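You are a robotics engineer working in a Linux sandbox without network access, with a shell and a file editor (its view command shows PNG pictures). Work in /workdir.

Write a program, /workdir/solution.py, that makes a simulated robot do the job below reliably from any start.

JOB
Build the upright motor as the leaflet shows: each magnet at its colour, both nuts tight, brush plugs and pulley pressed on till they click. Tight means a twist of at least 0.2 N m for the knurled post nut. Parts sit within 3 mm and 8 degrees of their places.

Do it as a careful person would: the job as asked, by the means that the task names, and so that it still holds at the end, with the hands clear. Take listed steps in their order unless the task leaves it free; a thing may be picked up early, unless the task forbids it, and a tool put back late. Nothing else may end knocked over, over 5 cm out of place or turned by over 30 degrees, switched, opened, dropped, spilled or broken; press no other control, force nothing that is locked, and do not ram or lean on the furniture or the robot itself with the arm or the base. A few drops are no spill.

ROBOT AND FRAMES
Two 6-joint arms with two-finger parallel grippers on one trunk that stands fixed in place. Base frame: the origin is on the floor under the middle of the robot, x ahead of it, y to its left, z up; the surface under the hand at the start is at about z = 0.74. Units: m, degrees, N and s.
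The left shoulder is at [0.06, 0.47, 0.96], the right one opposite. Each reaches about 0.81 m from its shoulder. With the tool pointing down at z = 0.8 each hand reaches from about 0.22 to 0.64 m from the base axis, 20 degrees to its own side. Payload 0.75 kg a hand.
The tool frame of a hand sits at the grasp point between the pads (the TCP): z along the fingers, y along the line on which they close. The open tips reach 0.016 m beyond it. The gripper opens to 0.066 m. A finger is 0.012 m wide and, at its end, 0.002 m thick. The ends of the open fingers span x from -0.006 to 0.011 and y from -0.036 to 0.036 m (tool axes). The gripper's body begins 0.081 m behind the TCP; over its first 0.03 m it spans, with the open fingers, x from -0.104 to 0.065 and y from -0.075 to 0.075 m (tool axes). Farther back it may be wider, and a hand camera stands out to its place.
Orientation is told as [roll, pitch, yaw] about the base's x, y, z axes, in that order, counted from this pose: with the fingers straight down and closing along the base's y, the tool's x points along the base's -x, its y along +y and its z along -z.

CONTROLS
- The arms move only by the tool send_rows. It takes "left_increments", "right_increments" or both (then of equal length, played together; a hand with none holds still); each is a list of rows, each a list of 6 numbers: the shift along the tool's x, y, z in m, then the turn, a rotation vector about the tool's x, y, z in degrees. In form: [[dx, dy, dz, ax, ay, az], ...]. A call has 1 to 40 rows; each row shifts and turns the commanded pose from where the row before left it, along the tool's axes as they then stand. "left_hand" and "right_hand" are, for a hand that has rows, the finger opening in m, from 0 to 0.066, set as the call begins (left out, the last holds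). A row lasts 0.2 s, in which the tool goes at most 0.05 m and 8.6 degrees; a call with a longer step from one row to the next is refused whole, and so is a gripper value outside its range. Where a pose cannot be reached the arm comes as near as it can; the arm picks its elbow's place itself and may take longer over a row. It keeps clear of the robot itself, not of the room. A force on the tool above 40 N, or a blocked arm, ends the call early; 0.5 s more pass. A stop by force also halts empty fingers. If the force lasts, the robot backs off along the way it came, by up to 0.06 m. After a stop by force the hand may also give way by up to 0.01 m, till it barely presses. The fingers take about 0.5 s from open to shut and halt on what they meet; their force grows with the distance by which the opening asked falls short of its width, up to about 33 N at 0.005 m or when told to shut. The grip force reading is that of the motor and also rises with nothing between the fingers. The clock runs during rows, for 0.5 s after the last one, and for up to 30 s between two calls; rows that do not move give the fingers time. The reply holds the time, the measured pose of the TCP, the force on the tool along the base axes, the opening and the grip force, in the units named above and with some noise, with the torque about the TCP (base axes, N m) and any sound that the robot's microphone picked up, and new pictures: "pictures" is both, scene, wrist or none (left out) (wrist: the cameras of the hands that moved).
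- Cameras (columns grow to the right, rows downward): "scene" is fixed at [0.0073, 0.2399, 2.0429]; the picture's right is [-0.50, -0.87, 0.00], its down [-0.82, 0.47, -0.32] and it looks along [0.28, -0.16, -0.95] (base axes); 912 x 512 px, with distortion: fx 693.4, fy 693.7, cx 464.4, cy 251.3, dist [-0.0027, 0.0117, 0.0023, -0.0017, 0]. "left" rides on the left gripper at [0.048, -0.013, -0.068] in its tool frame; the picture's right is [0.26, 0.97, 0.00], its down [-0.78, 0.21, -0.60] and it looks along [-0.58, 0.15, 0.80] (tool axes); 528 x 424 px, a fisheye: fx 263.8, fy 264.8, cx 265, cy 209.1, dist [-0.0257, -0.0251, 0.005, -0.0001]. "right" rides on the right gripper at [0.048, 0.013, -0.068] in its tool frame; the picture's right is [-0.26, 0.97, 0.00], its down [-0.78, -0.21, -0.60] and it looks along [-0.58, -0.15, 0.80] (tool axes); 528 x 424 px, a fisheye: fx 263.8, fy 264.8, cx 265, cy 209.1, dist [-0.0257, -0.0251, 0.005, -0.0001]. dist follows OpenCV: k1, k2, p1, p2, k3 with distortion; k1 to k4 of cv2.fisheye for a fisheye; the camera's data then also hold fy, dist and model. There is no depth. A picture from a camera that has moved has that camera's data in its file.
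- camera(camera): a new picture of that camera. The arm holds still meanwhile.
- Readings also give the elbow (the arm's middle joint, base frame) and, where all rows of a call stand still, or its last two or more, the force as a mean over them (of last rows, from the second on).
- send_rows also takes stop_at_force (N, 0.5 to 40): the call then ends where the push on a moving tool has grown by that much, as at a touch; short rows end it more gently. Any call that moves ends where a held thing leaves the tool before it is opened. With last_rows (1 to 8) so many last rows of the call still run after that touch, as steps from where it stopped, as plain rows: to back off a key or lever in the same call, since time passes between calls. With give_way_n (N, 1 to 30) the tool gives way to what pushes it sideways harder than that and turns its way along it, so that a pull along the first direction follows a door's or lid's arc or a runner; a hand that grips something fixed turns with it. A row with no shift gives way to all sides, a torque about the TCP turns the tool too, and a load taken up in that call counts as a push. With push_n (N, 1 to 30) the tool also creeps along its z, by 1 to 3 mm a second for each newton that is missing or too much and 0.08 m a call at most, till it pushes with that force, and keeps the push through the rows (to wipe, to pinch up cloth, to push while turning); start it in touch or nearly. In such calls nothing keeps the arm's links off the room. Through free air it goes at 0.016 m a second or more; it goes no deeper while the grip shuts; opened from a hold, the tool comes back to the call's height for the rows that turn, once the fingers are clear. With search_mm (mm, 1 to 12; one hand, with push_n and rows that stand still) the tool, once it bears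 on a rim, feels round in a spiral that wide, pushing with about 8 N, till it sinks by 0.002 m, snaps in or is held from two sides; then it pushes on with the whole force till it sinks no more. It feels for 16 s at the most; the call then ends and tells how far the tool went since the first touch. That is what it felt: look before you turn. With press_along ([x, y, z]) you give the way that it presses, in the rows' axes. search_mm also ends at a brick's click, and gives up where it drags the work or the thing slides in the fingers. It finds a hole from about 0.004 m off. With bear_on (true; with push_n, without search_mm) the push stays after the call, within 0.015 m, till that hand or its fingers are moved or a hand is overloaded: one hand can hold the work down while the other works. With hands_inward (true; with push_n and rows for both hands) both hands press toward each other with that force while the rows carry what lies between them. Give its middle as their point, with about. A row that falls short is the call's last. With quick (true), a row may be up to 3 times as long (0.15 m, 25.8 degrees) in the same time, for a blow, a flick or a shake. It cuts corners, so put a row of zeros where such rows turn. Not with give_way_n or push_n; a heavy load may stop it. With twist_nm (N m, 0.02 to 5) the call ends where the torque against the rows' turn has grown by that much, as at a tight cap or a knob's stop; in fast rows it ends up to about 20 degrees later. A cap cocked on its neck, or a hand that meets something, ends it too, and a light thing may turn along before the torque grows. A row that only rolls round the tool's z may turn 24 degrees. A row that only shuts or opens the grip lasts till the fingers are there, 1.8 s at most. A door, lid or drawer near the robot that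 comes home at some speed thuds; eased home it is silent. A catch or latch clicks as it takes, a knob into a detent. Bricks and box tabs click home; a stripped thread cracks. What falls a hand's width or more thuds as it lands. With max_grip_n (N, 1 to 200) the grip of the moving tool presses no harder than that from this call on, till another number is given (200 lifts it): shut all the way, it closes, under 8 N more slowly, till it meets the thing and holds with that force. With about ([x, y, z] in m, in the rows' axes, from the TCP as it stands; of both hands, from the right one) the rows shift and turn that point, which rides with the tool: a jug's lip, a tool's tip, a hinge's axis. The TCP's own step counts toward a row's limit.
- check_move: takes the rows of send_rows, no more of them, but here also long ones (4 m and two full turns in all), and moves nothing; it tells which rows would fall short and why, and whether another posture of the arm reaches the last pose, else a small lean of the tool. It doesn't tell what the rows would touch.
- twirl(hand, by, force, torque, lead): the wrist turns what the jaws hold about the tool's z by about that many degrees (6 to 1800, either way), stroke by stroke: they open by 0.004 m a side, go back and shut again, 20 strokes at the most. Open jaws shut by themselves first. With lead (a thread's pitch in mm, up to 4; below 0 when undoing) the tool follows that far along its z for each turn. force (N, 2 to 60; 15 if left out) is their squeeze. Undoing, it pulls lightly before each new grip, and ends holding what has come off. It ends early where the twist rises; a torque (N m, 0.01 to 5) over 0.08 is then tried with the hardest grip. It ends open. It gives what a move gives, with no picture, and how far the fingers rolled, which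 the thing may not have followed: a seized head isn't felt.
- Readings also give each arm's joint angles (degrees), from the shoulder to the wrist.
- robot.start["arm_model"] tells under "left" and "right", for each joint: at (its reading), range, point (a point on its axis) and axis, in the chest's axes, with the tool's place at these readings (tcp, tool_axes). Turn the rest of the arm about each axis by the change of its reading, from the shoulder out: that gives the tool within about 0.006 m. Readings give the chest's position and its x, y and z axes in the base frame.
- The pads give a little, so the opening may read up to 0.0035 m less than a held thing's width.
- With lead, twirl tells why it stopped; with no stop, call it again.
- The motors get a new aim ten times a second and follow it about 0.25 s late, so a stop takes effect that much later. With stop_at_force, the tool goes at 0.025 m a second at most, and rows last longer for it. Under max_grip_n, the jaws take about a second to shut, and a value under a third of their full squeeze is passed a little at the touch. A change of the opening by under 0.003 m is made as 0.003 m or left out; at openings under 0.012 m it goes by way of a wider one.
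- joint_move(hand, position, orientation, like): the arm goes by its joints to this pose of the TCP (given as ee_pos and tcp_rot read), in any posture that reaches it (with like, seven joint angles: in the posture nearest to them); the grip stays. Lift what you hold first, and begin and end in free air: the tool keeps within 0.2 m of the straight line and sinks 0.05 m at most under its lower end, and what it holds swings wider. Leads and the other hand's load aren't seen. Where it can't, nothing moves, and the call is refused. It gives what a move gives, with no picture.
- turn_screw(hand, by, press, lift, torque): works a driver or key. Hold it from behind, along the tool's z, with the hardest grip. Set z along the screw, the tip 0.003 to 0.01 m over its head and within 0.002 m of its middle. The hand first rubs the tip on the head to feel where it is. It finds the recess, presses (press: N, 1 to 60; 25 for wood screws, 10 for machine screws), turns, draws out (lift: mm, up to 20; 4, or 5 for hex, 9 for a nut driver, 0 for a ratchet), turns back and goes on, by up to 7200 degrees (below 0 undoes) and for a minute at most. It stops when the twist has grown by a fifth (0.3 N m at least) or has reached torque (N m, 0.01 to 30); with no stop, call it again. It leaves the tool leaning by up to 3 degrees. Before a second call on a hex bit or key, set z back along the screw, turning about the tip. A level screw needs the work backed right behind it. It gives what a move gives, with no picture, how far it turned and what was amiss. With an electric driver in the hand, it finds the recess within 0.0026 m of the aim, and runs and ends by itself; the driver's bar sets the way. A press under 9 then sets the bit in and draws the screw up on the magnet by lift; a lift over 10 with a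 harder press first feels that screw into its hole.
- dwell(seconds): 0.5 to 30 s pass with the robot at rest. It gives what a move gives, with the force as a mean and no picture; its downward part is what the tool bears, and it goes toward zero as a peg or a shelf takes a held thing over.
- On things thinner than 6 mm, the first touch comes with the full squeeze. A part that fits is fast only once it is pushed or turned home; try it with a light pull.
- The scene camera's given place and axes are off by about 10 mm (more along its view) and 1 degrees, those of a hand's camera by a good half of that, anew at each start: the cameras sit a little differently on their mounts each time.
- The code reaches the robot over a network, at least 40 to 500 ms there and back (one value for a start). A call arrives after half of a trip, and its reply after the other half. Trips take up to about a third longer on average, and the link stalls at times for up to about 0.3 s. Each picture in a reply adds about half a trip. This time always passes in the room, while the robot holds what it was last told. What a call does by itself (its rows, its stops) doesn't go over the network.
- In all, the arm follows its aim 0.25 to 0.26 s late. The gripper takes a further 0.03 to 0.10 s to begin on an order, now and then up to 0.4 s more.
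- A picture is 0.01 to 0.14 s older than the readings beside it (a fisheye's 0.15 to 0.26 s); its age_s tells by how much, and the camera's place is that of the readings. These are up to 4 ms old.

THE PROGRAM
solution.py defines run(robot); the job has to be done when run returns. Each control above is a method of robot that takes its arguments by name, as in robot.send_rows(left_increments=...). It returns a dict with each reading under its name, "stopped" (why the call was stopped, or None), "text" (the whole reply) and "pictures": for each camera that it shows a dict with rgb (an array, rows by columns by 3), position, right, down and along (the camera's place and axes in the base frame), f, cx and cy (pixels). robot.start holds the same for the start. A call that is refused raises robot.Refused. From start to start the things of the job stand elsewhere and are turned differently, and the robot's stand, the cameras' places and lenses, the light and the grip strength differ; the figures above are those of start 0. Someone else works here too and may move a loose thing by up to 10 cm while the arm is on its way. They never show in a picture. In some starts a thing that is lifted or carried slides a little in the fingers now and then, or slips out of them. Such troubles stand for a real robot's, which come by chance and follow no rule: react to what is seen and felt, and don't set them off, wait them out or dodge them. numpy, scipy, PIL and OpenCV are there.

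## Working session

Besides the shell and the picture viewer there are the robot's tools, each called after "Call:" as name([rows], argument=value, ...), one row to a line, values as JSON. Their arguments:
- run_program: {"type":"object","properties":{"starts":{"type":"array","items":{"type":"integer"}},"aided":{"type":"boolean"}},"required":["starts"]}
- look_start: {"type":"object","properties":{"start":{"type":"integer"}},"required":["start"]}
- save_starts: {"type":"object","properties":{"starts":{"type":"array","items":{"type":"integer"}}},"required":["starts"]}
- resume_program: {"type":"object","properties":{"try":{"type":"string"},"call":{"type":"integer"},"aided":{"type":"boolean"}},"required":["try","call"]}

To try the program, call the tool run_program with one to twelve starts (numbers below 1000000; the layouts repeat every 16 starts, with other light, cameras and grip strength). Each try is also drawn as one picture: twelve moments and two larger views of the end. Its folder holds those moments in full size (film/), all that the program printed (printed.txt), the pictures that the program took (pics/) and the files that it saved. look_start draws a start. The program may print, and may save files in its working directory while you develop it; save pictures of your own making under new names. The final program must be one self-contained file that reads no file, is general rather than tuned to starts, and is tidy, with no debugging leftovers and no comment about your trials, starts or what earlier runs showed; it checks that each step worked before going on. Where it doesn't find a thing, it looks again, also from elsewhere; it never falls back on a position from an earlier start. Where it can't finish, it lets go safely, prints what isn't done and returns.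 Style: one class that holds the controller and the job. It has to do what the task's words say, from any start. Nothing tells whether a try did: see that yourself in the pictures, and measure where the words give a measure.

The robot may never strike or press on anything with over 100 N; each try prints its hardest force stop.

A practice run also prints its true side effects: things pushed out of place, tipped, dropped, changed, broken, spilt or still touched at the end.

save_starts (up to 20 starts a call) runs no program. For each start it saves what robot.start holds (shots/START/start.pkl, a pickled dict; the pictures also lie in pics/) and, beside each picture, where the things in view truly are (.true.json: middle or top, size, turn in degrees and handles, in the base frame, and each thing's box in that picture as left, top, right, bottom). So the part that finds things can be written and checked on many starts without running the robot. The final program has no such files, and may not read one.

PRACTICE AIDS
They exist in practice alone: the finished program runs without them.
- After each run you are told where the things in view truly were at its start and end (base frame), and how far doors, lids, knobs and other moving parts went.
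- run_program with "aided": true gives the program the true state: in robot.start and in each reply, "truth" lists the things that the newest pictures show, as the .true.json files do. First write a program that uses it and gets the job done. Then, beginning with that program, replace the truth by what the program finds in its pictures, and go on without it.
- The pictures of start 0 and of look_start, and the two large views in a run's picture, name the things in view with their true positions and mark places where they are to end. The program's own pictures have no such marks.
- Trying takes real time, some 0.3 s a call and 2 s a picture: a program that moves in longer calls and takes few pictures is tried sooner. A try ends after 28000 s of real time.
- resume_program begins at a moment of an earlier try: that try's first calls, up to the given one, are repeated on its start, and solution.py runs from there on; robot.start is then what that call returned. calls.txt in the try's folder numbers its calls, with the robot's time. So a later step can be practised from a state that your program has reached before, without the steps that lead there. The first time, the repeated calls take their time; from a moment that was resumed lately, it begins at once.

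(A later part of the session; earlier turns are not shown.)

```bash
cd /workdir && cat src/a_geometry.py src/b_shapes.py src/d_parts.py
```

```text
"""Builds the upright motor. Lengths are in mm and angles in degrees; poses are 4 x 4 matrices."""
from types import SimpleNamespace as Record

import cv2
import numpy as np
from scipy.optimize import least_squares
from scipy.spatial import ConvexHull, Delaunay, KDTree
from scipy.spatial.transform import Rotation

# ------------------------------------------------------------------ poses and arm kinematics

UPPER_ARM, ELBOW_BEND = np.hypot(300, 60), np.degrees(np.arctan2(60, 300))
FOREARM, WRIST_TO_TCP = 300.0, 199.7
POINTING_DOWN = np.diag([-1.0, 1, -1, 1])


def shift(x=0.0, y=0.0, z=0.0):
    pose = np.eye(4)
    pose[:3, 3] = x, y, z
    return pose


def turn(axis, angle):
    i, j = {'x': (1, 2), 'y': (2, 0), 'z': (0, 1)}[axis]
    pose = np.eye(4)
    pose[i, i] = pose[j, j] = np.cos(np.radians(angle))
    pose[j, i] = np.sin(np.radians(angle))
    pose[i, j] = -pose[j, i]
    return pose


def from_six(six):
    """Pose from a shift and a rotation vector."""
    pose = shift(*six[:3])
    pose[:3, :3] = cv2.Rodrigues(np.radians(np.asarray(six[3:], float)))[0]
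    return pose


def to_six(pose):
    return np.r_[pose[:3, 3], Rotation.from_matrix(pose[:3, :3]).as_rotvec(degrees=True)]


def invert(pose):
    result = np.eye(4)
    result[:3, :3] = pose[:3, :3].T
    result[:3, 3] = -pose[:3, 3] @ pose[:3, :3]
    return result


def apply(pose, points):
    return np.asarray(points, float) @ pose[:3, :3].T + pose[:3, 3]


def blend(a, b, share):
    """The pose that lies a share of the straight way from a to b."""
    return a @ from_six(share * to_six(invert(a) @ b))


def length(vectors):
    return np.linalg.norm(vectors, axis=-1)


def heading(vector):
    return np.degrees(np.arctan2(vector[1], vector[0]))


def wrap(angle):
    return (angle + 180) % 360 - 180


def tilt(pose):
    return np.degrees(np.arccos(np.clip(pose[2, 2], -1, 1)))


def lattice(spans, steps):
    axes = [np.arange(-(span // step), span // step + 1) * step for span, step in zip(spans, steps)]
    return np.stack([a.ravel() for a in np.meshgrid(*axes, indexing='ij')], 1)


def forward(shoulder, q):
    """Tool pose for the joint angles waist, shoulder, elbow, forearm roll, wrist pitch, wrist roll."""
    return (shift(*shoulder) @ turn('z', q[0]) @ turn('y', q[1]) @ shift(60, 0, 300) @ turn('y', q[2] - 90)
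            @ shift(FOREARM) @ turn('x', q[3]) @ turn('y', q[4]) @ turn('x', q[5]) @ shift(WRIST_TO_TCP)
            @ turn('y', 90))


def joints(shoulder, tool):
    """Joint angles for one tool pose or an array of them; out of reach the elbow comes out straight."""
    wrist = tool[..., :3, 3] - WRIST_TO_TCP * tool[..., :3, 2] - shoulder
    waist = np.arctan2(wrist[..., 1], wrist[..., 0])
    bend = np.arccos(np.clip((length(wrist) ** 2 - UPPER_ARM ** 2 - FOREARM ** 2) / (2 * UPPER_ARM * FOREARM), -1, 1))
    rise = (np.arctan2(wrist[..., 2], length(wrist[..., :2]))
            + np.arctan2(FOREARM * np.sin(bend), UPPER_ARM + FOREARM * np.cos(bend)))
    c, s, cd, sd = np.cos(waist), np.sin(waist), np.cos(bend - rise), np.sin(bend - rise)
    forearm = np.stack([np.stack(row, -1) for row in ((c * cd, s * cd, -sd), (-s, c, 0 * c), (c * sd, s * sd, cd))], -2)
    w = forearm @ tool[..., :3, :3]
    q = np.degrees(np.stack([waist, np.pi / 2 - rise, bend, np.arctan2(w[..., 1, 2], -w[..., 2, 2]),
                             np.arccos(np.clip(w[..., 0, 2], -1, 1)), np.arctan2(w[..., 0, 1], -w[..., 0, 0])], -1))
    return q + [0, -ELBOW_BEND, ELBOW_BEND, 0, 0, 0]


# ------------------------------------------------------------------ shapes
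# A body is a list of solids. Edges are rows of point, tangent and weight.

def arc_edge(at, radius, z, step, start=0, end=360):
    count = max(int(np.radians(end - start) * round(radius) / step), 3 if end - start < 360 else 14)
    a = np.radians(start + (end - start) * (np.arange(count) + 0.5) / count)
    return np.c_[at[0] + radius * np.cos(a), at[1] + radius * np.sin(a), z + 0 * a, -np.sin(a), np.cos(a), 0 * a]


def line_edge(a, b, step):
    a, way = np.array(a, float), np.subtract(b, a)
    count = max(int(round(length(way)) / step), 1)
    return np.c_[a + np.outer((np.arange(count) + 0.5) / count, way), np.tile(way / (length(way) + 1e-9), (count, 1))]


def polar(radius, angle):
    return radius * np.array([np.cos(np.radians(angle)), np.sin(np.radians(angle))])


def prism(radius, low, high, at=(0, 0), half=None, bore=0, holes=(), arc=None, edges='top bottom sides',
          step=1.5, weight=1.0):
    """An upright cylinder, tube or piece of a tube; with half, a box whose corners have that radius."""
    at = np.array(at, float)
    core = np.zeros(2) if half is None else np.subtract(half, radius)
    start, end = arc or (0, 360)
    if half is None:
        corners = [(at, start, end)]
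    else:
        corners = [(at + core * np.sign(polar(1, a + 45)), a, a + 90) for a in (0, 90, 180, 270)]

    def rim(z, with_holes):
        parts = [arc_edge(centre, radius, z, step, a, b) for centre, a, b in corners if radius > 1]
        if half is not None:
            parts += [line_edge([*(corners[i - 1][0] + polar(radius, a)), z], [*(centre + polar(radius, a)), z], step)
                      for i, (centre, a, _) in enumerate(corners)]
        if bore and (with_holes or bore > 10):
            parts.append(arc_edge(at, bore, z, step, start, end))
        parts += [line_edge([*(at + polar(bore, a)), z], [*(at + polar(radius, a)), z], step) for a in arc or ()]
        return parts + [arc_edge((x, y), r, z, 1.2) for x, y, r in holes if with_holes]

    lines = [np.zeros((0, 6))]
    lines += rim(high, True) if 'top' in edges else []
    lines += rim(low, 'hole' in edges) if 'bottom' in edges else []
    if 'sides' in edges:
        lines += [line_edge([*(at + polar(r, a)), low], [*(at + polar(r, a)), high], step)
                  for a in arc or () for r in (bore, radius)]
    lines = np.vstack(lines)
    skin = np.vstack(rim(0, False))[::max(round(2.5 / step), 1), :3]
    skin = np.vstack([skin + [0, 0, z] for z in np.linspace(low, high, int((high - low) / 4) + 2)])
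    solid = Record(planes=None, radius=radius, low=low, high=high, at=at, core=core, bore=bore, holes=holes, arc=arc,
                   corners=corners if 'sides' in edges else [], step=step, weight=weight,
                   lines=np.c_[lines, np.full(len(lines), weight)])
    lid = lattice(core + radius, (5, 5))
    lid = lid[within(solid, lid, 0)] + at
    solid.skin = np.vstack([skin, np.c_[lid, np.full(len(lid), high)]])
    return solid


def convex(vertices, lines=()):
    lines = np.vstack([np.zeros((0, 6)), *lines])
    return Record(planes=np.unique(ConvexHull(vertices).equations.round(6), axis=0), skin=np.array(vertices, float),
                  corners=[], lines=np.c_[lines, np.ones(len(lines))])


def within(solid, points, pad):
    """Which points, given from a prism's axis, lie in its cross-section."""
    inside = length(np.maximum(np.abs(points) - solid.core, 0)) < solid.radius + pad
    if solid.bore:
        inside &= length(points) > solid.bore - pad
    for x, y, r in solid.holes:
        inside &= length(points + solid.at - (x, y)) > r - pad
    if solid.arc:
        off = wrap(np.degrees(np.arctan2(points[..., 1], points[..., 0])) - sum(solid.arc) / 2)
        inside &= np.abs(off) < (solid.arc[1] - solid.arc[0]) / 2 + np.degrees(pad / solid.radius)
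    return inside


def outline(body, eye):
    """A body's edges, with the outlines that its round sides have from the eye."""
    found = []
    for solid in body:
        found.append(solid.lines)
        for centre, start, end in solid.corners:
            way = eye[:2] - centre
            if length(way) > 1.05 * solid.radius:
                for side in (1, -1):
                    angle = heading(way) + side * np.degrees(np.arccos(solid.radius / length(way)))
                    if (angle - start) % 360 <= end - start:
                        point = centre + polar(solid.radius, angle)
                        line = line_edge([*point, solid.low], [*point, solid.high], solid.step)
                        found.append(np.c_[line, np.full(len(line), solid.weight)])
    return np.vstack(found)


def hidden(body, points, eye, pad=-0.15):
    """Which points have a solid of the body between them and the eye."""
    result = np.zeros(len(points), bool)
    way = eye - points
    rise, run = np.where(np.abs(way[:, 2]) < 1e-6, 1e-6, way[:, 2]), length(way[:, :2]) ** 2 + 1e-9
    for solid in body:
        if solid.planes is not None:
            rate = way @ solid.planes[:, :3].T
            t = (pad - points @ solid.planes[:, :3].T - solid.planes[:, 3]) / np.where(np.abs(rate) < 1e-9, 1e-9, rate)
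            result |= np.where(rate < 0, t, 0).max(1).clip(0) < np.where(rate >= 0, t, 1).min(1).clip(None, 1)
        elif solid.high - solid.low > 0.35:
            origin = points[:, :2] - solid.at
            b = (origin * way[:, :2]).sum(1)
            square = b * b - run * (length(origin) ** 2 - (length(solid.core) + solid.radius + pad) ** 2)
            root = np.sqrt(np.maximum(square, 0))
            low, high = (solid.low - pad - points[:, 2]) / rise, (solid.high + pad - points[:, 2]) / rise
            enter = np.maximum(np.maximum((-b - root) / run, np.minimum(low, high)), 0)
            leave = np.minimum(np.minimum((-b + root) / run, np.maximum(low, high)), 1)
            i = np.flatnonzero((square > 0) & (leave > enter) & ~result)
            if len(i):
                t = enter[i, None] + (leave - enter)[i, None] * np.linspace(0.01, 0.99, 14)
                result[i] = within(solid, origin[i, None] + t[..., None] * way[i, None, :2], pad).any(1)
    return result


def skin_of(body):
    return np.vstack([solid.skin for solid in body])


def finger(side):
    """One finger, with its inner face at y = 0."""
    def mirrored(points):
        return np.array(points, float) * [1, side, 1]

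    a, b, c, d, e = mirrored([(-1.53, -0.06, 16), (8.13, -0.06, 16), (8.13, 2.22, 16), (-23.55, 6.09, -44),
                              (16.12, 19.55, -24)])
    lines = [line_edge(a + (b - a) * 0.12, b + (a - b) * 0.12, 0.85), line_edge(a + (d - a) * 0.02, d, 1.55),
             line_edge(c + (e - c) * 0.03, e, 1.4)]
    blade = [(x, y, 16) for x in (-1.53, 8.13) for y in (-0.06, 2.22)]
    blade += [(x, y, -64) for x in (-30.9, 24.1) for y in (8.1, 36.9)]
    root = [(x, y, z) for x, z in ((17.5, -36), (25.5, -41), (31.5, -46), (33.5, -56), (31.5, -70), (0, -80),
                                   (-34.5, -80), (-28.5, -58)) for y in (7, 9 - z / 2)]
    return [convex(mirrored(blade), lines), convex(mirrored(root))]


FINGERS = {side: finger(side) for side in (1, -1)}


def fingers(opening):
    body = []
    for side, solids in FINGERS.items():
        offset = np.array([0, side * opening / 2, 0])
        for solid in solids:
            planes = solid.planes.copy()
            planes[:, 3] -= planes[:, :3] @ offset
            body.append(Record(planes=planes, skin=solid.skin + offset, corners=[],
                               lines=solid.lines + [*offset, 0, 0, 0, 0]))
    return body


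HOUSING = convex([(x, y, z) for x in (-104, 65) for y in (-75, 75) for z in (-81, -111)]
                 + [(x, y, -170) for x in (-115, 50) for y in (-50, 50)])
HAND_CORNERS = np.array([(x, side * y, z) for side in (1, -1) for x, y, z in (
    (22, 78, -78), (-22, 78, -78), (76, 25, -58), (76, 25, -105), (-104, 25, -81))], float)

PLATE_TOP, POST_Y, POST_TOP, STUD_TOP = 14.0, 46.0, 74.5, 92.0
FOOT_FACE = [prism(7, 5, 10, half=(45.1, 65.1), step=3, weight=0.4),
             prism(0, 14, 14.1, at=(-37.05, 0), half=(4.7, 26.2), edges='top', step=2),
             prism(25.1, 14, 14.4, edges='top'),
             *[prism(5.9, 14, 14.1, at=(-25.05, y), half=(10.9, 10.9), edges='top', step=2) for y in (45.4, -45.4)]]
FOOT = [*FOOT_FACE,
        prism(7, 9, 13.9, half=(42, 62), edges='', step=3),
        prism(7.6, 14.4, 23.5, bore=3.2, edges='top sides'),
        prism(19, 14.4, 22.6, bore=16.45, edges='top', weight=0.5),
        *[prism(24.4, 14.4, 22.6, bore=19, arc=(a - 38, a + 38), edges='top', weight=0.5) for a in (0, 180)],
        *[prism(4.84, 14, POST_TOP, at=(0, y), step=2) for y in (POST_Y, -POST_Y)],
        *[prism(2.96, POST_TOP, 90.8, at=(0, y), edges='top sides') for y in (POST_Y, -POST_Y)]]


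# ------------------------------------------------------------------ the parts
# A part's frame has its origin under its middle and z upward as it sits in the motor.

ALL_ROUND, TWO_WAYS = range(0, 360, 15), (0, 180)


def kind(body, width, hold, spins=ALL_ROUND, bearings=(0,), raised=0):
    """Width and hold: the span and the point that the fingertips take. Spins: turns about z that change nothing."""
    return Record(body=body, skin=skin_of(body), width=width, hold=np.array(hold, float), spins=spins,
                  bearings=bearings, raised=raised)


KINDS = {
    'ring': kind([prism(29, 0, 32, bore=26.4, step=2)], 58, (0, 0, 16)),
    'magnet': kind([prism(25.4, 0, 39, bore=19.8, arc=(-47.5, 47.5))], 37.4, (17.2, 0, 29.5), (0,), TWO_WAYS),
    'armature': kind([prism(2, 0, 12.8, edges='sides'), prism(17.8, 12.8, 41.3), prism(18, 44.1, 51.2),
                      prism(4.4, 51.2, 51.7, edges='top'), prism(2.9, 51.2, 85, edges='top sides', step=1),
                      prism(1.9, 85, 96.5, edges='sides', step=1), prism(1.05, 96.5, 98, edges='top')], 36, (0, 0, 42.5)),
    'collar': kind([prism(7.5, 0, 8, bore=3.6, step=1)], 15, (0, 0, 1.2)),
    'bridge': kind([prism(8, 0, 8, half=(58, 14), step=2,
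                          holes=[(0, 0, 3.5), (14.5, 0, 3), (-14.5, 0, 3), (POST_Y, 0, 3.6), (-POST_Y, 0, 3.6)])],
                   28, (0, 0, 1.2), TWO_WAYS),
    'nut': kind([prism(6, 0, 3, edges=''), prism(12.3, 3, 13, bore=3.2, step=1)], 24.6, (0, 0, 3.5)),
    'plug': kind([prism(2.6, 0, 17, step=1), prism(6.5, 17, 31, step=1)], 13, (0, 0, 20), raised=5),
    'pulley': kind([prism(14, 0, 1.8, step=1.2), prism(11, 1.8, 10.2, edges=''), prism(14, 10.2, 12, bore=2.8, step=1.2)],
                   28, (0, 0, 1.2)),
    'block': kind([prism(0, 0, 22, half=(25, 62), step=3, holes=[(0, 33, 5.5), (0, -13.5, 3.2), (0, -46, 3.2)])],
                  50, (0, 0, 11), (0,)),
}
FINGERTIP = np.array([3.3, 0, 16])
SHAFT_TOP, SHOULDER, BRIDGE_TOP = 112.5, 99.5, 83.0

# The leaflet's steps: name, kind, seat on the foot, and the mouths on the way down (height, play, on the shaft).
STEPS = (
    ('ring', 'ring', shift(z=13.5), [(22.6, 1.3, False)]),
    ('red magnet', 'magnet', shift(z=16) @ turn('z', 90), [(45.5, 1.5, False), (22.6, 1.0, False)]),
    ('blue magnet', 'magnet', shift(z=16) @ turn('z', -90), [(45.5, 1.5, False), (22.6, 1.0, False)]),
    ('armature', 'armature', shift(z=14.4), [(42, 2.0, False), (23, 0.9, False)]),
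    ('collar', 'collar', shift(z=66.4), [(SHAFT_TOP, 2.0, True), (SHOULDER, 0.9, True)]),
    ('bridge', 'bridge', shift(z=75) @ turn('z', 90), [(SHAFT_TOP, 2.0, True), (SHOULDER, 1.5, False), (STUD_TOP, 0.9, False)]),
    ('left nut', 'nut', shift(0, POST_Y, BRIDGE_TOP), [(STUD_TOP, 0.9, False)]),
    ('right nut', 'nut', shift(0, -POST_Y, BRIDGE_TOP), [(STUD_TOP, 0.9, False)]),
    ('left plug', 'plug', shift(0, 14.5, 66.4), [(BRIDGE_TOP, 0.7, False)]),
    ('right plug', 'plug', shift(0, -14.5, 66.4), [(BRIDGE_TOP, 0.7, False)]),
    ('pulley', 'pulley', shift(z=SHOULDER), [(SHAFT_TOP, 1.0, True)]))


def grip_on(part_kind, bearing, lean, lying):
    """The tool's pose in the part's frame; lean is counted from the part's axis.

    A lying part is taken with the fingertips past its widest line.
    """
    depth = 2.2 + 2.8 * np.sin(np.radians(lean)) ** 8 if lying else 0
    hold = part_kind.hold + [0, 0, part_kind.raised * lying]
    return shift(*hold) @ turn('z', bearing) @ turn('y', -lean) @ POINTING_DOWN @ shift(*[0, 0, depth] - FINGERTIP)


def equivalents(part_kind, poses):
    """The poses, with all those that look the same and can be gripped as well."""
    spins = TWO_WAYS if part_kind.spins is ALL_ROUND and tilt(poses[0]) > 45 else part_kind.spins
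    return (np.array(poses)[:, None] @ np.array([turn('z', spin) for spin in spins])).reshape(-1, 4, 4)


def clearance(body, pose, cloud):
    """About how far a body of convex solids stays from a cloud of points."""
    local = apply(invert(pose), cloud[length(cloud - pose[:3, 3]) < 200])
    return min((local @ solid.planes[:, :3].T + solid.planes[:, 3]).max(1).min(initial=50) for solid in body)
```

```bash
cd /workdir && cat src/c_vision.py
```

```text
# ------------------------------------------------------------------ vision

def make_view(picture, camera, obstacles=()):
    """A hand camera's picture, its pose, and the (body, pose) pairs that stand in front of it."""
    smooth = cv2.GaussianBlur(picture['rgb'].astype(np.float32), (0, 0), 0.6)
    return Record(lens=picture, smooth=smooth, camera=camera, obstacles=list(obstacles), maps={})


def project(view, points):
    lens, p = view.lens, apply(invert(view.camera), points)
    k, off_axis = lens['dist'], length(p[..., :2]) + 1e-12
    angle = np.minimum(np.arctan2(off_axis, p[..., 2]), 1.3)
    a = angle * angle
    scale = angle * (1 + a * (k[0] + a * (k[1] + a * (k[2] + a * k[3])))) / off_axis
    return np.stack([lens['f'] * p[..., 0] * scale + lens['cx'], lens['fy'] * p[..., 1] * scale + lens['cy']], -1)


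def in_picture(view, pixels, margin=4):
    rows, columns = view.smooth.shape[:2]
    u, v = pixels[..., 0], pixels[..., 1]
    return ((u > margin) & (v > margin) & (u < columns - 1 - margin) & (v < rows - 1 - margin)
            & (np.hypot(u - view.lens['cx'], v - view.lens['cy']) < view.lens['f'] - 4 - margin))


def in_sight(view, points, others=(), pad=0.4):
    seen = in_picture(view, project(view, points))
    for body, pose in [*view.obstacles, *others]:
        back = invert(pose)
        seen[seen] = ~hidden(body, apply(back, points[seen]), apply(back, view.camera[:3, 3]), pad)
    return seen


def colours_at(view, pixels):
    grid = pixels.reshape(len(pixels), -1, 2).astype(np.float32)
    found = cv2.remap(view.smooth, grid[..., 0], grid[..., 1], cv2.INTER_LINEAR, borderMode=cv2.BORDER_REPLICATE)
    return found.reshape(*pixels.shape[:-1], 3)


def visible_edges(view, body, pose, others=()):
    """Points on the edges in sight, their pixels, their normals in the picture and their weights."""
    eye = apply(invert(pose), view.camera[:3, 3])
    edges = outline(body, eye)
    edges = edges[~hidden(body, edges[:, :3], eye)]
    edges = edges[in_sight(view, apply(pose, edges[:, :3]), others)]
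    points = apply(pose, edges[:, :3])
    pixels = project(view, points)
    along = (project(view, points + 0.05 * edges[:, 3:6] @ pose[:3, :3].T) - pixels) / 0.05
    scale = length(along) + 1e-9
    return points, pixels, along[:, ::-1] * [1, -1] / scale[:, None], edges[:, 6] * np.minimum(scale / 1.5, 1)


def nearest_edges(view, pixels, normals, reach):
    """Distance along each normal to the best edge in the picture, and that edge's strength."""
    steps = np.arange(-reach - 1.5, reach + 1.51, 0.5)
    across = pixels[:, None] + steps[None, :, None] * normals[:, None]
    profile = sum(colours_at(view, across + k * (normals[:, ::-1] * [-1, 1])[:, None]) for k in (-1, 0, 1)) / 3
    slope, steps = length(profile[:, 4:] - profile[:, :-4]) / 2, steps[2:-2]
    middle = slope[:, 1:-1]
    peak = (middle >= slope[:, :-2]) & (middle > slope[:, 2:]) & (middle > 3)
    merit = np.where(peak, np.minimum(middle, 30) ** 0.7 * np.exp(-0.5 * (steps[1:-1] / (0.7 * reach)) ** 2), 0)
    i, k = np.arange(len(pixels)), merit.argmax(1) + 1
    a, b, c = slope[i, k - 1], slope[i, k], slope[i, k + 1]
    distance = steps[k] + np.clip(0.25 * (a - c) / np.minimum(a - 2 * b + c, -1e-6), -0.25, 0.25)
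    return distance, np.where(merit.max(1) > 0, b, 0)


def edge_maps(view, blur):
    """Edge strength in eight directions, blurred by so many pixels."""
    if not view.maps:
        gx, gy = (cv2.Sobel(view.smooth, cv2.CV_32F, *order, scale=1 / 8) for order in ((1, 0), (0, 1)))
        xx, yy, xy = (gx * gx).sum(2), (gy * gy).sum(2), (gx * gy).sum(2)
        strength = np.sqrt(xx + yy)
        strength = np.clip((strength - 1.5) / (strength + 6), 0, 1)
        view.maps[0] = [(strength * (np.maximum(((xx - yy) * c + 2 * xy * s) / (xx + yy + 1e-6), 0) ** 2 - 0.2))
                        for c, s in (polar(1, 45 * k).astype(np.float32) for k in range(8))]
    if blur not in view.maps:
        view.maps[blur] = np.stack([cv2.GaussianBlur(m, (0, 0), blur) for m in view.maps[0]])
    return view.maps[blur]


def search(views, body, poses, shifts, blur, others=(), samples=100):
    """Each of the poses under the shift that matches the pictures best, the best match first."""
    matches = []
    for pose in poses:
        total, count = np.zeros(len(shifts)), 0
        for view in views:
            found = visible_edges(view, body, pose, others)
            if len(found[0]) > 5:
                stride = -(-len(found[0]) // samples)
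                points, _, normals, weights = (a[::stride] for a in found)
                way = np.round(np.arctan2(normals[:, 1], normals[:, 0]) * 8 / np.pi).astype(int) % 8
                pixels = project(view, points + shifts[:, None])
                inside = in_picture(view, pixels)
                u, v = np.moveaxis(np.where(inside[..., None], pixels + 0.5, 0).astype(int), -1, 0)
                total += (edge_maps(view, blur)[way, v, u] * inside) @ weights * stride
                count += weights.sum() * stride
        matches.append((total.max() / (count + 5), shift(*shifts[total.argmax()]) @ pose))
    return [pose for _, pose in sorted(matches, key=lambda match: -match[0])]


def fit(views, body, pose, spread, others=(), frame=None, prior=None, reaches=(4, 3, 2, 2)):
    """Fits a body's edges to the pictures. Spread is how far it may lie from the prior, along and about the frame.

    The result tells the pose, the share of the edges that were found there, and the weight of those in sight.
    """
    prior = pose if prior is None else prior
    frame = prior if frame is None else frame
    back, stiffness = invert(frame), 1 / np.square(spread, dtype=float)
    state = to_six(back @ pose @ invert(prior) @ frame)
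    result = Record(pose=pose, support=0.0, seen=0.0)
    for reach in reaches:
        rows = [np.zeros((0, 9))]
        for view in views:
            points, pixels, normals, weights = visible_edges(view, body, result.pose, others)
            if len(points):
                gain = np.stack([((project(view, points + 0.05 * axis) - pixels) * normals).sum(1) / 0.05
                                 for axis in frame[:3, :3].T], 1)
                rows.append(np.c_[gain, np.radians(np.cross(apply(back, points) - state[:3], gain)),
                                  np.transpose(nearest_edges(view, pixels, normals, reach)), weights])
        rows = np.vstack(rows)
        if len(rows) < 6:
            return Record(pose=result.pose, support=0.0, seen=0.0)
        gain, (distance, strength, weights) = rows[:, :6], rows[:, 6:].T
        step = np.zeros(6)
        for scale in reach / np.arange(1, 5):
            trust = weights * np.minimum(strength, 16) / 16 / (1 + ((distance - gain @ step) / scale) ** 2)
            step = np.linalg.solve(gain.T @ (gain * trust[:, None]) + np.diag(stiffness),
                                   gain.T @ (trust * distance) - stiffness * state)
        state = to_six(shift(*(state[:3] + step[:3])) @ from_six([0, 0, 0, *step[3:]]) @ from_six([0, 0, 0, *state[3:]]))
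        matched = (strength > 4) * np.exp(-((distance - gain @ step) / 1.1) ** 4)
        result = Record(pose=frame @ from_six(state) @ back @ prior, support=weights @ matched / weights.sum(),
                        seen=weights.sum())
    return result


def best_fit(views, body, poses, spread, others=(), **options):
    return max((fit(views, body, pose, spread, others, **options) for pose in poses),
               key=lambda found: found.support * found.seen / (found.seen + 10))


def table_map(view, corner, size, cell, height):
    """The picture laid onto a level plane: log colours by cell, and which cells are in sight."""
    x, y = np.meshgrid(*(corner[i] + cell * np.arange(size[i]) for i in (0, 1)), indexing='ij')
    points = np.stack([x, y, np.full(x.shape, height)], -1)
    seen = in_sight(view, points.reshape(-1, 3), pad=1.5).reshape(x.shape)
    return np.log(colours_at(view, project(view, points)) + 6), seen


def foot_pattern(yaw, cell):
    """The foot from above, in log colours against the table."""
    span = int(84 / cell)
    x, y, _ = np.moveaxis(apply(turn('z', -yaw), cell * lattice((span, span, 0), (1, 1, 1))), -1, 0)
    pattern = np.ones((len(x), 3))
    pattern[(abs(x) < 45) & (abs(y) < 65)] = 0.4, 0.63, 0.77
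    pattern[np.hypot(x, y) < 25] = 0.35
    pattern[np.hypot(x + 25, y - 45) < 12] = 1.1, 0.42, 0.5
    pattern[np.hypot(x + 25, y + 45) < 12] = 0.35, 0.55, 1.3
    pattern[(abs(x + 37) < 5) & (abs(y) < 26)] = 0.95, 0.85, 0.5
    return np.log(pattern).reshape(2 * span + 1, 2 * span + 1, 3)


def spot_foot(view, table):
    """Finds the foot anywhere on the table, in a picture whose pose may be some degrees off."""
    def hue_first(image):
        return (image - 0.7 * image.mean(-1, keepdims=True)).astype(np.float32)

    corner, cell = np.array([120.0, -450.0]), 3.0
    image, seen = table_map(view, corner, (220, 300), cell, table + PLATE_TOP)
    image[~seen] = np.median(image[seen], 0)
    guesses = []
    for yaw in range(0, 360, 10):
        pattern = hue_first(foot_pattern(yaw, cell))
        match = cv2.matchTemplate(hue_first(image), pattern, cv2.TM_CCOEFF_NORMED)
        at = np.unravel_index(match.argmax(), match.shape)
        guesses.append((match.max(), shift(*(corner + cell * np.add(at, len(pattern) // 2)), table) @ turn('z', yaw)))
    guess = max(guesses, key=lambda found: found[0])[1]
    sight = (guess[:3, 3] - view.camera[:3, 3]) / length(guess[:3, 3] - view.camera[:3, 3])
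    shifts = (lattice((7, 7, 0), (1.4, 1.4, 1))[None] + np.outer(np.arange(-24, 25, 6), sight)[:, None]).reshape(-1, 3)
    poses = [guess @ from_six([0, 0, 0, *angles]) for angles in lattice((4, 4, 6), (4, 4, 3))]
    pose = search([view], FOOT, poses, shifts, 1.5, samples=70)[0]
    return refit_foot(view, pose, FOOT, 5)


def refit_foot(view, pose, body, doubt, others=()):
    """Fits the foot from a pose that is off by about so many mm."""
    pose = search([view], body, [pose], lattice((doubt,) * 3, (doubt / 5,) * 3), 1.2, others)[0]
    return fit([view], body, pose, [doubt] * 3 + [doubt / 2] * 3, others, reaches=(4, 3, 3, 2, 2))


def locate_camera(picture, nominal, opening):
    """The camera's true pose on the tool, from where the fingers appear in its picture."""
    view, body = make_view(picture, np.eye(4)), fingers(opening)
    pose = search([view], body, [invert(nominal)], lattice((18,) * 3, (1.2,) * 3), 2.0, samples=70)[0]
    found = fit([view], body, pose, [10] * 3 + [1.5] * 3, frame=np.eye(4), prior=invert(nominal), reaches=(6, 4, 3, 2, 2))
    return Record(pose=invert(found.pose), support=found.support)
```

```bash
cd /workdir && cat src/e_control.py
```

```text
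# ------------------------------------------------------------------ the controller and the job

HANDS = {'left': 1, 'right': -1}
WIDE_OPEN = 66.0
JOINT_OFFSET_SPREAD = np.array([2.0, 1, 1, 3, 2, 3])
DECK_FRONT, DECK_TOP = 168.0, 862.0
JOINT_STIFFNESS = np.array([43, 265, 227, 78, 37, 10.4])  # N m a radian


class Mishap(Exception):
    """A step went wrong."""


class MotorBuilder:
    """Drives both arms and puts the motor together."""

    def __init__(self, robot):
        self.robot, self.reply = robot, robot.start
        self.table = 740.0
        self.foot = None
        self.sightings = []
        self.arms = {}
        self.parts = [Record(name=name, kind=KINDS[kind_name], seat=seat, mouths=mouths, pose=None, fitted=False)
                      for name, kind_name, seat, mouths in (*STEPS, ('block', 'block', None, None))]
        self.armature = self.parts[3]
        chest = shift(*np.multiply(robot.start['chest position'], 1000))
        for hand in HANDS:
            shoulder = apply(chest, np.multiply(robot.start['arm_model'][hand]['point'][1], 1000))
            self.arms[hand] = Record(shoulder=shoulder, offsets=np.zeros(6), command=self.reading(hand), mount=None,
                                     held=None, parked=False)

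    # ---------------------------------------------------------- readings

    def call(self, control, **arguments):
        self.reply = getattr(self.robot, control)(**arguments)
        return self.reply

    def reading(self, hand):
        pose = shift(*np.multiply(self.reply[hand + '_ee_pos'], 1000))
        pose[:3, :3] = Rotation.from_euler('xyz', self.reply[hand + '_tcp_rot'], degrees=True).as_matrix()
        return pose @ POINTING_DOWN

    def angles(self, hand):
        """The joint angles as the motors read them."""
        return joints(self.arms[hand].shoulder, self.reading(hand))

    def tool(self, hand):
        """Where the tool truly is."""
        arm = self.arms[hand]
        return forward(arm.shoulder, self.angles(hand) + arm.offsets)

    def opening(self, hand):
        return 1000 * self.reply[hand + '_gripper_width']

    def look(self, hand):
        self.send(hand, [], pictures='wrist')
        picture, tool = self.reply['pictures'][hand], self.tool(hand)
        return make_view(picture, tool @ self.arms[hand].mount, [(fingers(self.opening(hand)), tool)])

    # ---------------------------------------------------------- motion

    def send(self, hand, commands, rest=1, opening=None, **options):
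        """Plays poses, given as the motors are to read them, one to a row."""
        arm = self.arms[hand]
        waypoints, commands = [arm.command, *commands], []
        for a, b in zip(waypoints, waypoints[1:]):
            step = to_six(invert(a) @ b)
            count = int(max(length(step[:3]) / 45, length(step[3:]) / 8)) + 1
            commands += [blend(a, b, (i + 1) / count) for i in range(count)]
        commands += waypoints[-1:] * rest
        if opening is not None:
            options[hand + '_hand'] = float(np.clip(opening, 0, WIDE_OPEN)) / 1000
        for first in range(0, len(commands), 40):
            rows, reached = [], arm.command
            for command in commands[first:first + 40]:
                step = to_six(invert(reached) @ command)
                step = np.r_[step[:3].round(1), step[3:].round(2)]
                reached = reached @ from_six(step)
                rows.append((step / [1000, 1000, 1000, 1, 1, 1]).tolist())
            self.call('send_rows', **{hand + '_increments': rows}, **options)
            arm.command, arm.parked = self.reading(hand) if self.reply['stopped'] else reached, False
            self.debug('stopped', None, None, None, self.reply['stopped']) if self.reply['stopped'] else None
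            if arm.held and self.opening(hand) < arm.held.kind.width - 5:
                part, arm.held = arm.held, None
                raise Mishap(f'the {part.name} slipped out of the fingers')
            if self.reply['stopped']:
                return False
        return True

    def swing(self, hand, goal, **options):
        """Moves by the joints to a true pose."""
        arm = self.arms[hand]
        start, end = joints(arm.shoulder, arm.command), joints(arm.shoulder, goal) - arm.offsets
        samples = [forward(arm.shoulder, q) for q in np.linspace(start, end, 9)]
        steps = np.array([to_six(invert(a) @ b) for a, b in zip(samples, samples[1:])])
        count = int(8 * max(length(steps[:, :3]).max() / 35, length(steps[:, 3:]).max() / 7)) + 1
        path = [forward(arm.shoulder, q) for q in np.linspace(start, end, count + 1)[1:]]
        return self.send(hand, path, **options)

    def park(self, hand):
        side = HANDS[hand]
        if not self.arms[hand].parked:
            self.travel(hand, shift(300, side * 420, self.table + 260) @ turn('z', -side * 12) @ POINTING_DOWN, rest=0)
            self.arms[hand].parked = True

    def make_way_for(self, hand):
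        for other in HANDS:
            if other != hand:
                self.park(other)

    def viewpoint(self, hand, target, distance, bearing=0, slant=25, roll=0):
        """Tool pose that puts the target into the clear part of the picture, seen from the shoulder's side."""
        arm = self.arms[hand]
        facing = turn('z', heading(target - arm.shoulder) + bearing)
        for lean in range(slant - 20, 50, 3):
            tool = facing @ turn('y', -lean) @ turn('z', roll) @ POINTING_DOWN
            sight = apply(tool @ turn('y', -20), [0, 0, distance])
            tool[:3, 3] = target - sight - apply(tool, arm.mount[:3, 3])
            tool[:3, 3] += sight / sight[2] * max(self.table + 155 - tool[2, 3], 0)
            if length(apply(tool, [0, 0, -WRIST_TO_TCP]) - arm.shoulder) < 575:
                break
        return tool

    # ---------------------------------------------------------- calibration

    def calibrate_camera(self, hand):
        picture = self.robot.start['pictures'][hand]
        camera = shift(*np.multiply(picture['position'], 1000))
        camera[:3, :3] = Rotation.from_matrix(np.transpose([picture[k] for k in ('right', 'down', 'along')])).as_matrix()
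        found = locate_camera(picture, invert(self.reading(hand)) @ camera, self.opening(hand))
        self.arms[hand].mount = found.pose
        return found

    def note_sighting(self, hand, view, pose):
        """Adds a view of the foot, then solves for the foot's place and for both arms' joint offsets."""
        self.sightings.append((hand, self.angles(hand), invert(view.camera) @ pose))

        def unpack(x):
            return shift(*x[:3]) @ turn('z', x[3]), {'left': x[4:10], 'right': x[10:]}

        def errors(x):
            foot, offsets = unpack(x)
            found = [(x[2] - 740) / 3, x[4:10] / JOINT_OFFSET_SPREAD, x[10:] / JOINT_OFFSET_SPREAD]
            for side, q, seen in self.sightings:
                arm = self.arms[side]
                error = to_six(invert(foot) @ forward(arm.shoulder, q + offsets[side]) @ arm.mount @ seen)
                found.append(error / [0.5, 0.5, 0.5, 0.25, 0.25, 0.2])
            return np.hstack(found)

        foot = pose if self.foot is None else self.foot
        start = np.r_[foot[:3, 3], heading(foot[:2, 0]), self.arms['left'].offsets, self.arms['right'].offsets]
        self.foot, offsets = unpack(least_squares(errors, start, loss='soft_l1', f_scale=2).x)
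        self.table = self.foot[2, 3]
        for side in HANDS:
            self.arms[side].offsets = offsets[side]

    def calibrate_arm(self, hand):
        """Learns how far the arm's joints lie from their readings by looking at the foot from several sides."""
        side = HANDS[hand]
        for x, y in ((430, 0), (430, 130), (430, -130), (330, 0), (530, 0)):
            target = np.array([x, y, self.table]) if self.foot is None else self.foot[:3, 3] + [x - 430, y, 0]
            self.swing(hand, self.viewpoint(hand, target, 290))
            view = self.look(hand)
            found = spot_foot(view, self.table)
            self.debug('spot', view, FOOT, found, hand)
            if found.support > 0.6 and found.seen > 100:
                break
        else:
            return False
        self.note_sighting(hand, view, found.pose)
        for distance, bearing, slant, roll in ((235, 0, 35, 50), (235, 0, 35, -50), (240, -20, 45, 0), (240, 20, 25, 0)):
            self.swing(hand, self.viewpoint(hand, self.foot[:3, 3], distance, side * bearing, slant, roll))
            view = self.look(hand)
            found = refit_foot(view, self.foot, FOOT, 8)
            self.debug('calibrate', None, FOOT, found, to_six(invert(self.foot) @ found.pose))
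            if found.support > 0.7 and found.seen > 100:
                self.note_sighting(hand, view, found.pose)
        return True

    # ---------------------------------------------------------- fine motion

    def glide(self, hand, goal, pace=8.0, **options):
        """Moves straight to a true pose, taking the joints' present lag along."""
        arm = self.arms[hand]
        start = self.tool(hand)
        lag = joints(arm.shoulder, arm.command) - joints(arm.shoulder, start)
        way = to_six(invert(start) @ goal)
        count = int(max(length(way[:3]) / pace, length(way[3:]) / 5)) + 1
        path = [joints(arm.shoulder, blend(start, goal, share)) for share in np.linspace(0, 1, count + 1)[1:]]
        return self.send(hand, [forward(arm.shoulder, q + lag) for q in path], **options)

    def settle(self, hand, goal, tolerance=1.2, tries=8):
        """Corrects the arm in free air until the fingertips are at a true pose."""
        arm = self.arms[hand]
        wanted = joints(arm.shoulder, goal) - arm.offsets
        for _ in range(tries):
            off = to_six(invert(goal @ shift(*FINGERTIP)) @ self.tool(hand) @ shift(*FINGERTIP))
            if length(off[:3]) < tolerance and length(off[3:]) < 0.7:
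                return True
            command, now = joints(arm.shoulder, arm.command), self.angles(hand)
            error = wanted - now
            command = command + 0.8 * error
            if length(off[:3]) < 4 and length(off[3:]) < 0.7:
                command = self.steer(hand, joints(arm.shoulder, arm.command), FINGERTIP, -0.7 * goal[:3, :3] @ off[:3])
            self.bounce(hand, command)
        self.debug('unsettled', None, None, None, off)
        return False

    def steer(self, hand, q, point, way):
        """Joint angles that move a point on the tool a short way by elbow and wrist, which have the least play."""
        shoulder = self.arms[hand].shoulder
        rates = [apply(forward(shoulder, q + 0.01 * unit) - forward(shoulder, q), point) / 0.01 for unit in np.eye(6)[2:5]]
        return q + np.r_[0, 0, np.linalg.solve(np.transpose(rates), way), 0]

    def bounce(self, hand, q, height=22.0):
        """Comes down onto the joint angles from above, which takes up the play and repeats better than a small step."""
        shoulder = self.arms[hand].shoulder
        up = joints(shoulder, self.reachable(hand, shift(z=height) @ forward(shoulder, q), 600)) - q
        shares = (1, 1, 1, 0.7, 0.45, 0.3, 0.15, 0)
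        return self.send(hand, [forward(shoulder, q + share * up) for share in shares], give_way_n=30)

    def reachable(self, hand, tool, reach=590):
        """The pose, drawn toward the shoulder as far as is needed to reach it."""
        wrist = apply(tool, [0, 0, -WRIST_TO_TCP]) - self.arms[hand].shoulder
        spare = min(np.sqrt(reach ** 2 - wrist[2] ** 2) / length(wrist[:2]) - 1, 0)
        return shift(*(spare * wrist[:2])) @ tool

    def aloft(self, hand, tool):
        """The pose, raised until the hand and what it holds pass over everything on the table."""
        points = skin_of([*fingers(WIDE_OPEN), HOUSING])
        held = self.arms[hand].held
        if held:
            points = np.vstack([points, apply(invert(held.grip), held.kind.skin)])
        return self.reachable(hand, shift(z=max(self.table + 128 - apply(tool, points)[:, 2].min(), 0)) @ tool)

    def travel(self, hand, goal, **options):
        """Goes up, across and down to a true pose."""
        arm = self.arms[hand]

        def upright_way(tool):
            heights = np.arange(0, self.aloft(hand, tool)[2, 3] - tool[2, 3], 14)
            return [self.reachable(hand, shift(z=height) @ tool, 594) for height in heights]

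        start = self.tool(hand)
        ends = [joints(arm.shoulder, self.aloft(hand, tool)) for tool in (start, goal)]
        count = int(np.abs(ends[1] - ends[0]) @ [1 / 3, 1 / 5, 1 / 5, 1 / 9, 1 / 9, 1 / 9]) + 2
        across = [self.aloft(hand, forward(arm.shoulder, q)) for q in np.linspace(*ends, count)]
        path = upright_way(start)[1:] + across + upright_way(goal)[::-1]
        return self.send(hand, [forward(arm.shoulder, joints(arm.shoulder, tool) - arm.offsets) for tool in path], **options)

    # ---------------------------------------------------------- planning

    def strain(self, hand, tools):
        """How awkward tool poses are for an arm; infinite where it cannot work."""
        shoulder = self.arms[hand].shoulder
        q, reach = joints(shoulder, tools), length(tools[..., :3, 3] - WRIST_TO_TCP * tools[..., :3, 2] - shoulder)
        cost = ((np.maximum(reach - 550, 0) / 25) ** 2 + (np.maximum(40 - q[..., 4], 0) / 15) ** 2
                + (q[..., 3] / 100) ** 2 + (q[..., 5] / 130) ** 2)
        works = ((reach < 590) & (reach > 250) & (q[..., 4] > 18) & (q[..., 4] < 118) & (np.abs(q[..., 3]) < 130)
                 & (np.abs(q[..., 5]) < 165))
        return np.where(works, cost, np.inf)

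    def scenery(self, without=None):
        """The bodies that stand on the table, with their poses."""
        return [(FOOT, self.foot)] + [(part.kind.body, part.pose) for part in self.parts
                                      if part is not without and part.pose is not None]

    def cloud(self, without):
        return np.vstack([apply(pose, skin_of(body)) for body, pose in self.scenery(without)])

    def crowding(self, hand, tool, opening, cloud):
        """The cost of having the hand so near to the table, the robot's own body and other things."""
        arm, body = self.arms[hand], [*fingers(opening), HOUSING]
        as_read = forward(arm.shoulder, joints(arm.shoulder, tool) - arm.offsets)
        points = apply(as_read, np.vstack([skin_of(body[:-1]), HAND_CORNERS]))
        if (((points[:, 0] < DECK_FRONT) & (points[:, 2] < DECK_TOP)).any()
                or apply(tool, skin_of(body[1::2] + body[-1:]))[:, 2].min() < self.table + 9):
            return np.inf
        room = clearance(body, tool, cloud)
        return np.inf if room < 1.5 else (max(7 - room, 0) / 2.5) ** 2

    def free_opening(self, hand, tool, part):
        """How wide the fingers can open round a part without coming near anything else."""
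        cloud = self.cloud(part)
        openings = [min(part.kind.width + spare, WIDE_OPEN) for spare in (26, 20, 15, 11, 8, 5)]
        return min(openings, key=lambda opening: self.crowding(hand, tool, opening, cloud) - opening / 8)

    def best_stance(self, hand, grip, poses, rise, opening, cloud, limit):
        """Of several poses of a part, the one at which the hand works most easily, and its cost."""
        tools = poses @ grip
        costs = np.maximum(self.strain(hand, tools), self.strain(hand, shift(z=rise) @ tools))
        best = limit, None
        for i in np.argsort(costs)[:60]:
            if costs[i] >= best[0]:
                break
            cost = costs[i] + self.crowding(hand, tools[i], opening, cloud)
            if cost < best[0]:
                best = cost, poses[i]
        return best if best[1] is not None else (np.inf, None)

    def plan(self, part, starts, goals, rise):
        """The easiest way to carry a part in one grip from any of the starts to any of the goals, or None."""
        cloud, ends, best = self.cloud(part), (starts[0], goals[0]), None
        lying = any(tilt(pose) > 45 for pose in ends)
        starts, goals = (equivalents(part.kind, poses) for poses in (starts, goals))
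        leans = [side * lean for side in (1, -1) for lean in range(35, 146, 5)] if lying else range(-35, 41, 5)
        grips = [(sum((min(tilt(pose @ grip @ POINTING_DOWN) for pose in equivalents(part.kind, [end])) / 30) ** 2
                      for end in ends) + (lean < 0) / 2, grip)
                 for lean in leans for bearing in part.kind.bearings for grip in [grip_on(part.kind, bearing, lean, lying)]]
        for cost, grip in sorted(grips, key=lambda pair: pair[0]):
            for hand in HANDS:
                limit = best.cost if best else 40
                put, end = self.best_stance(hand, grip, shift(z=3) @ goals, rise, part.kind.width + 5, cloud, limit - cost)
                if end is not None:
                    take, begin = self.best_stance(hand, grip, starts, 40, part.kind.width + 10, cloud, limit - cost - put)
                    if begin is not None:
                        best = Record(hand=hand, grip=grip, start=begin, goal=shift(z=-3) @ end, cost=cost + put + take)
        return best

    def free_places(self, part, pose):
        """Poses like this one, shifted and turned, on bare table within the area that the parts came from."""
        middle = apply(pose, part.kind.skin.mean(0))
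        radius = length(apply(pose, part.kind.skin)[:, :2] - middle[:2]).max()
        spots = self.foot[:2, 3] + lattice((300, 300), (25, 25))
        spots = spots[self.area.find_simplex(spots) >= 0]
        spots = spots[KDTree(self.cloud(part)[:, :2]).query(spots)[0] > radius + 25]
        yaws = (0,) if part.kind.spins is ALL_ROUND and tilt(pose) < 45 else range(0, 360, 15)
        return np.array([shift(*spot) @ turn('z', yaw) @ shift(*-middle[:2]) @ pose for spot in spots for yaw in yaws])

    def route(self, part):
        """The next carry: straight to the seat, or to a place on the table from which that is easier."""
        goal, rise = [self.foot @ part.seat], part.mouths[0][0] - part.seat[2, 3] + 11
        direct = self.plan(part, [part.pose], goal, rise)
        if not direct or direct.cost > 12:
            places = self.free_places(part, part.pose)
            for _ in range(8):
                second = self.plan(part, places, goal, rise) if len(places) else None
                if not second or direct and direct.cost < second.cost + 5:
                    break
                first = self.plan(part, [part.pose], [second.start], 40)
                if first:
                    return first, False
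                places = places[length(places[:, :3, 3] - second.start[:3, 3]) > 50]
        if not direct:
            raise Mishap(f'no arm can take the {part.name} to its place')
        return direct, True
```

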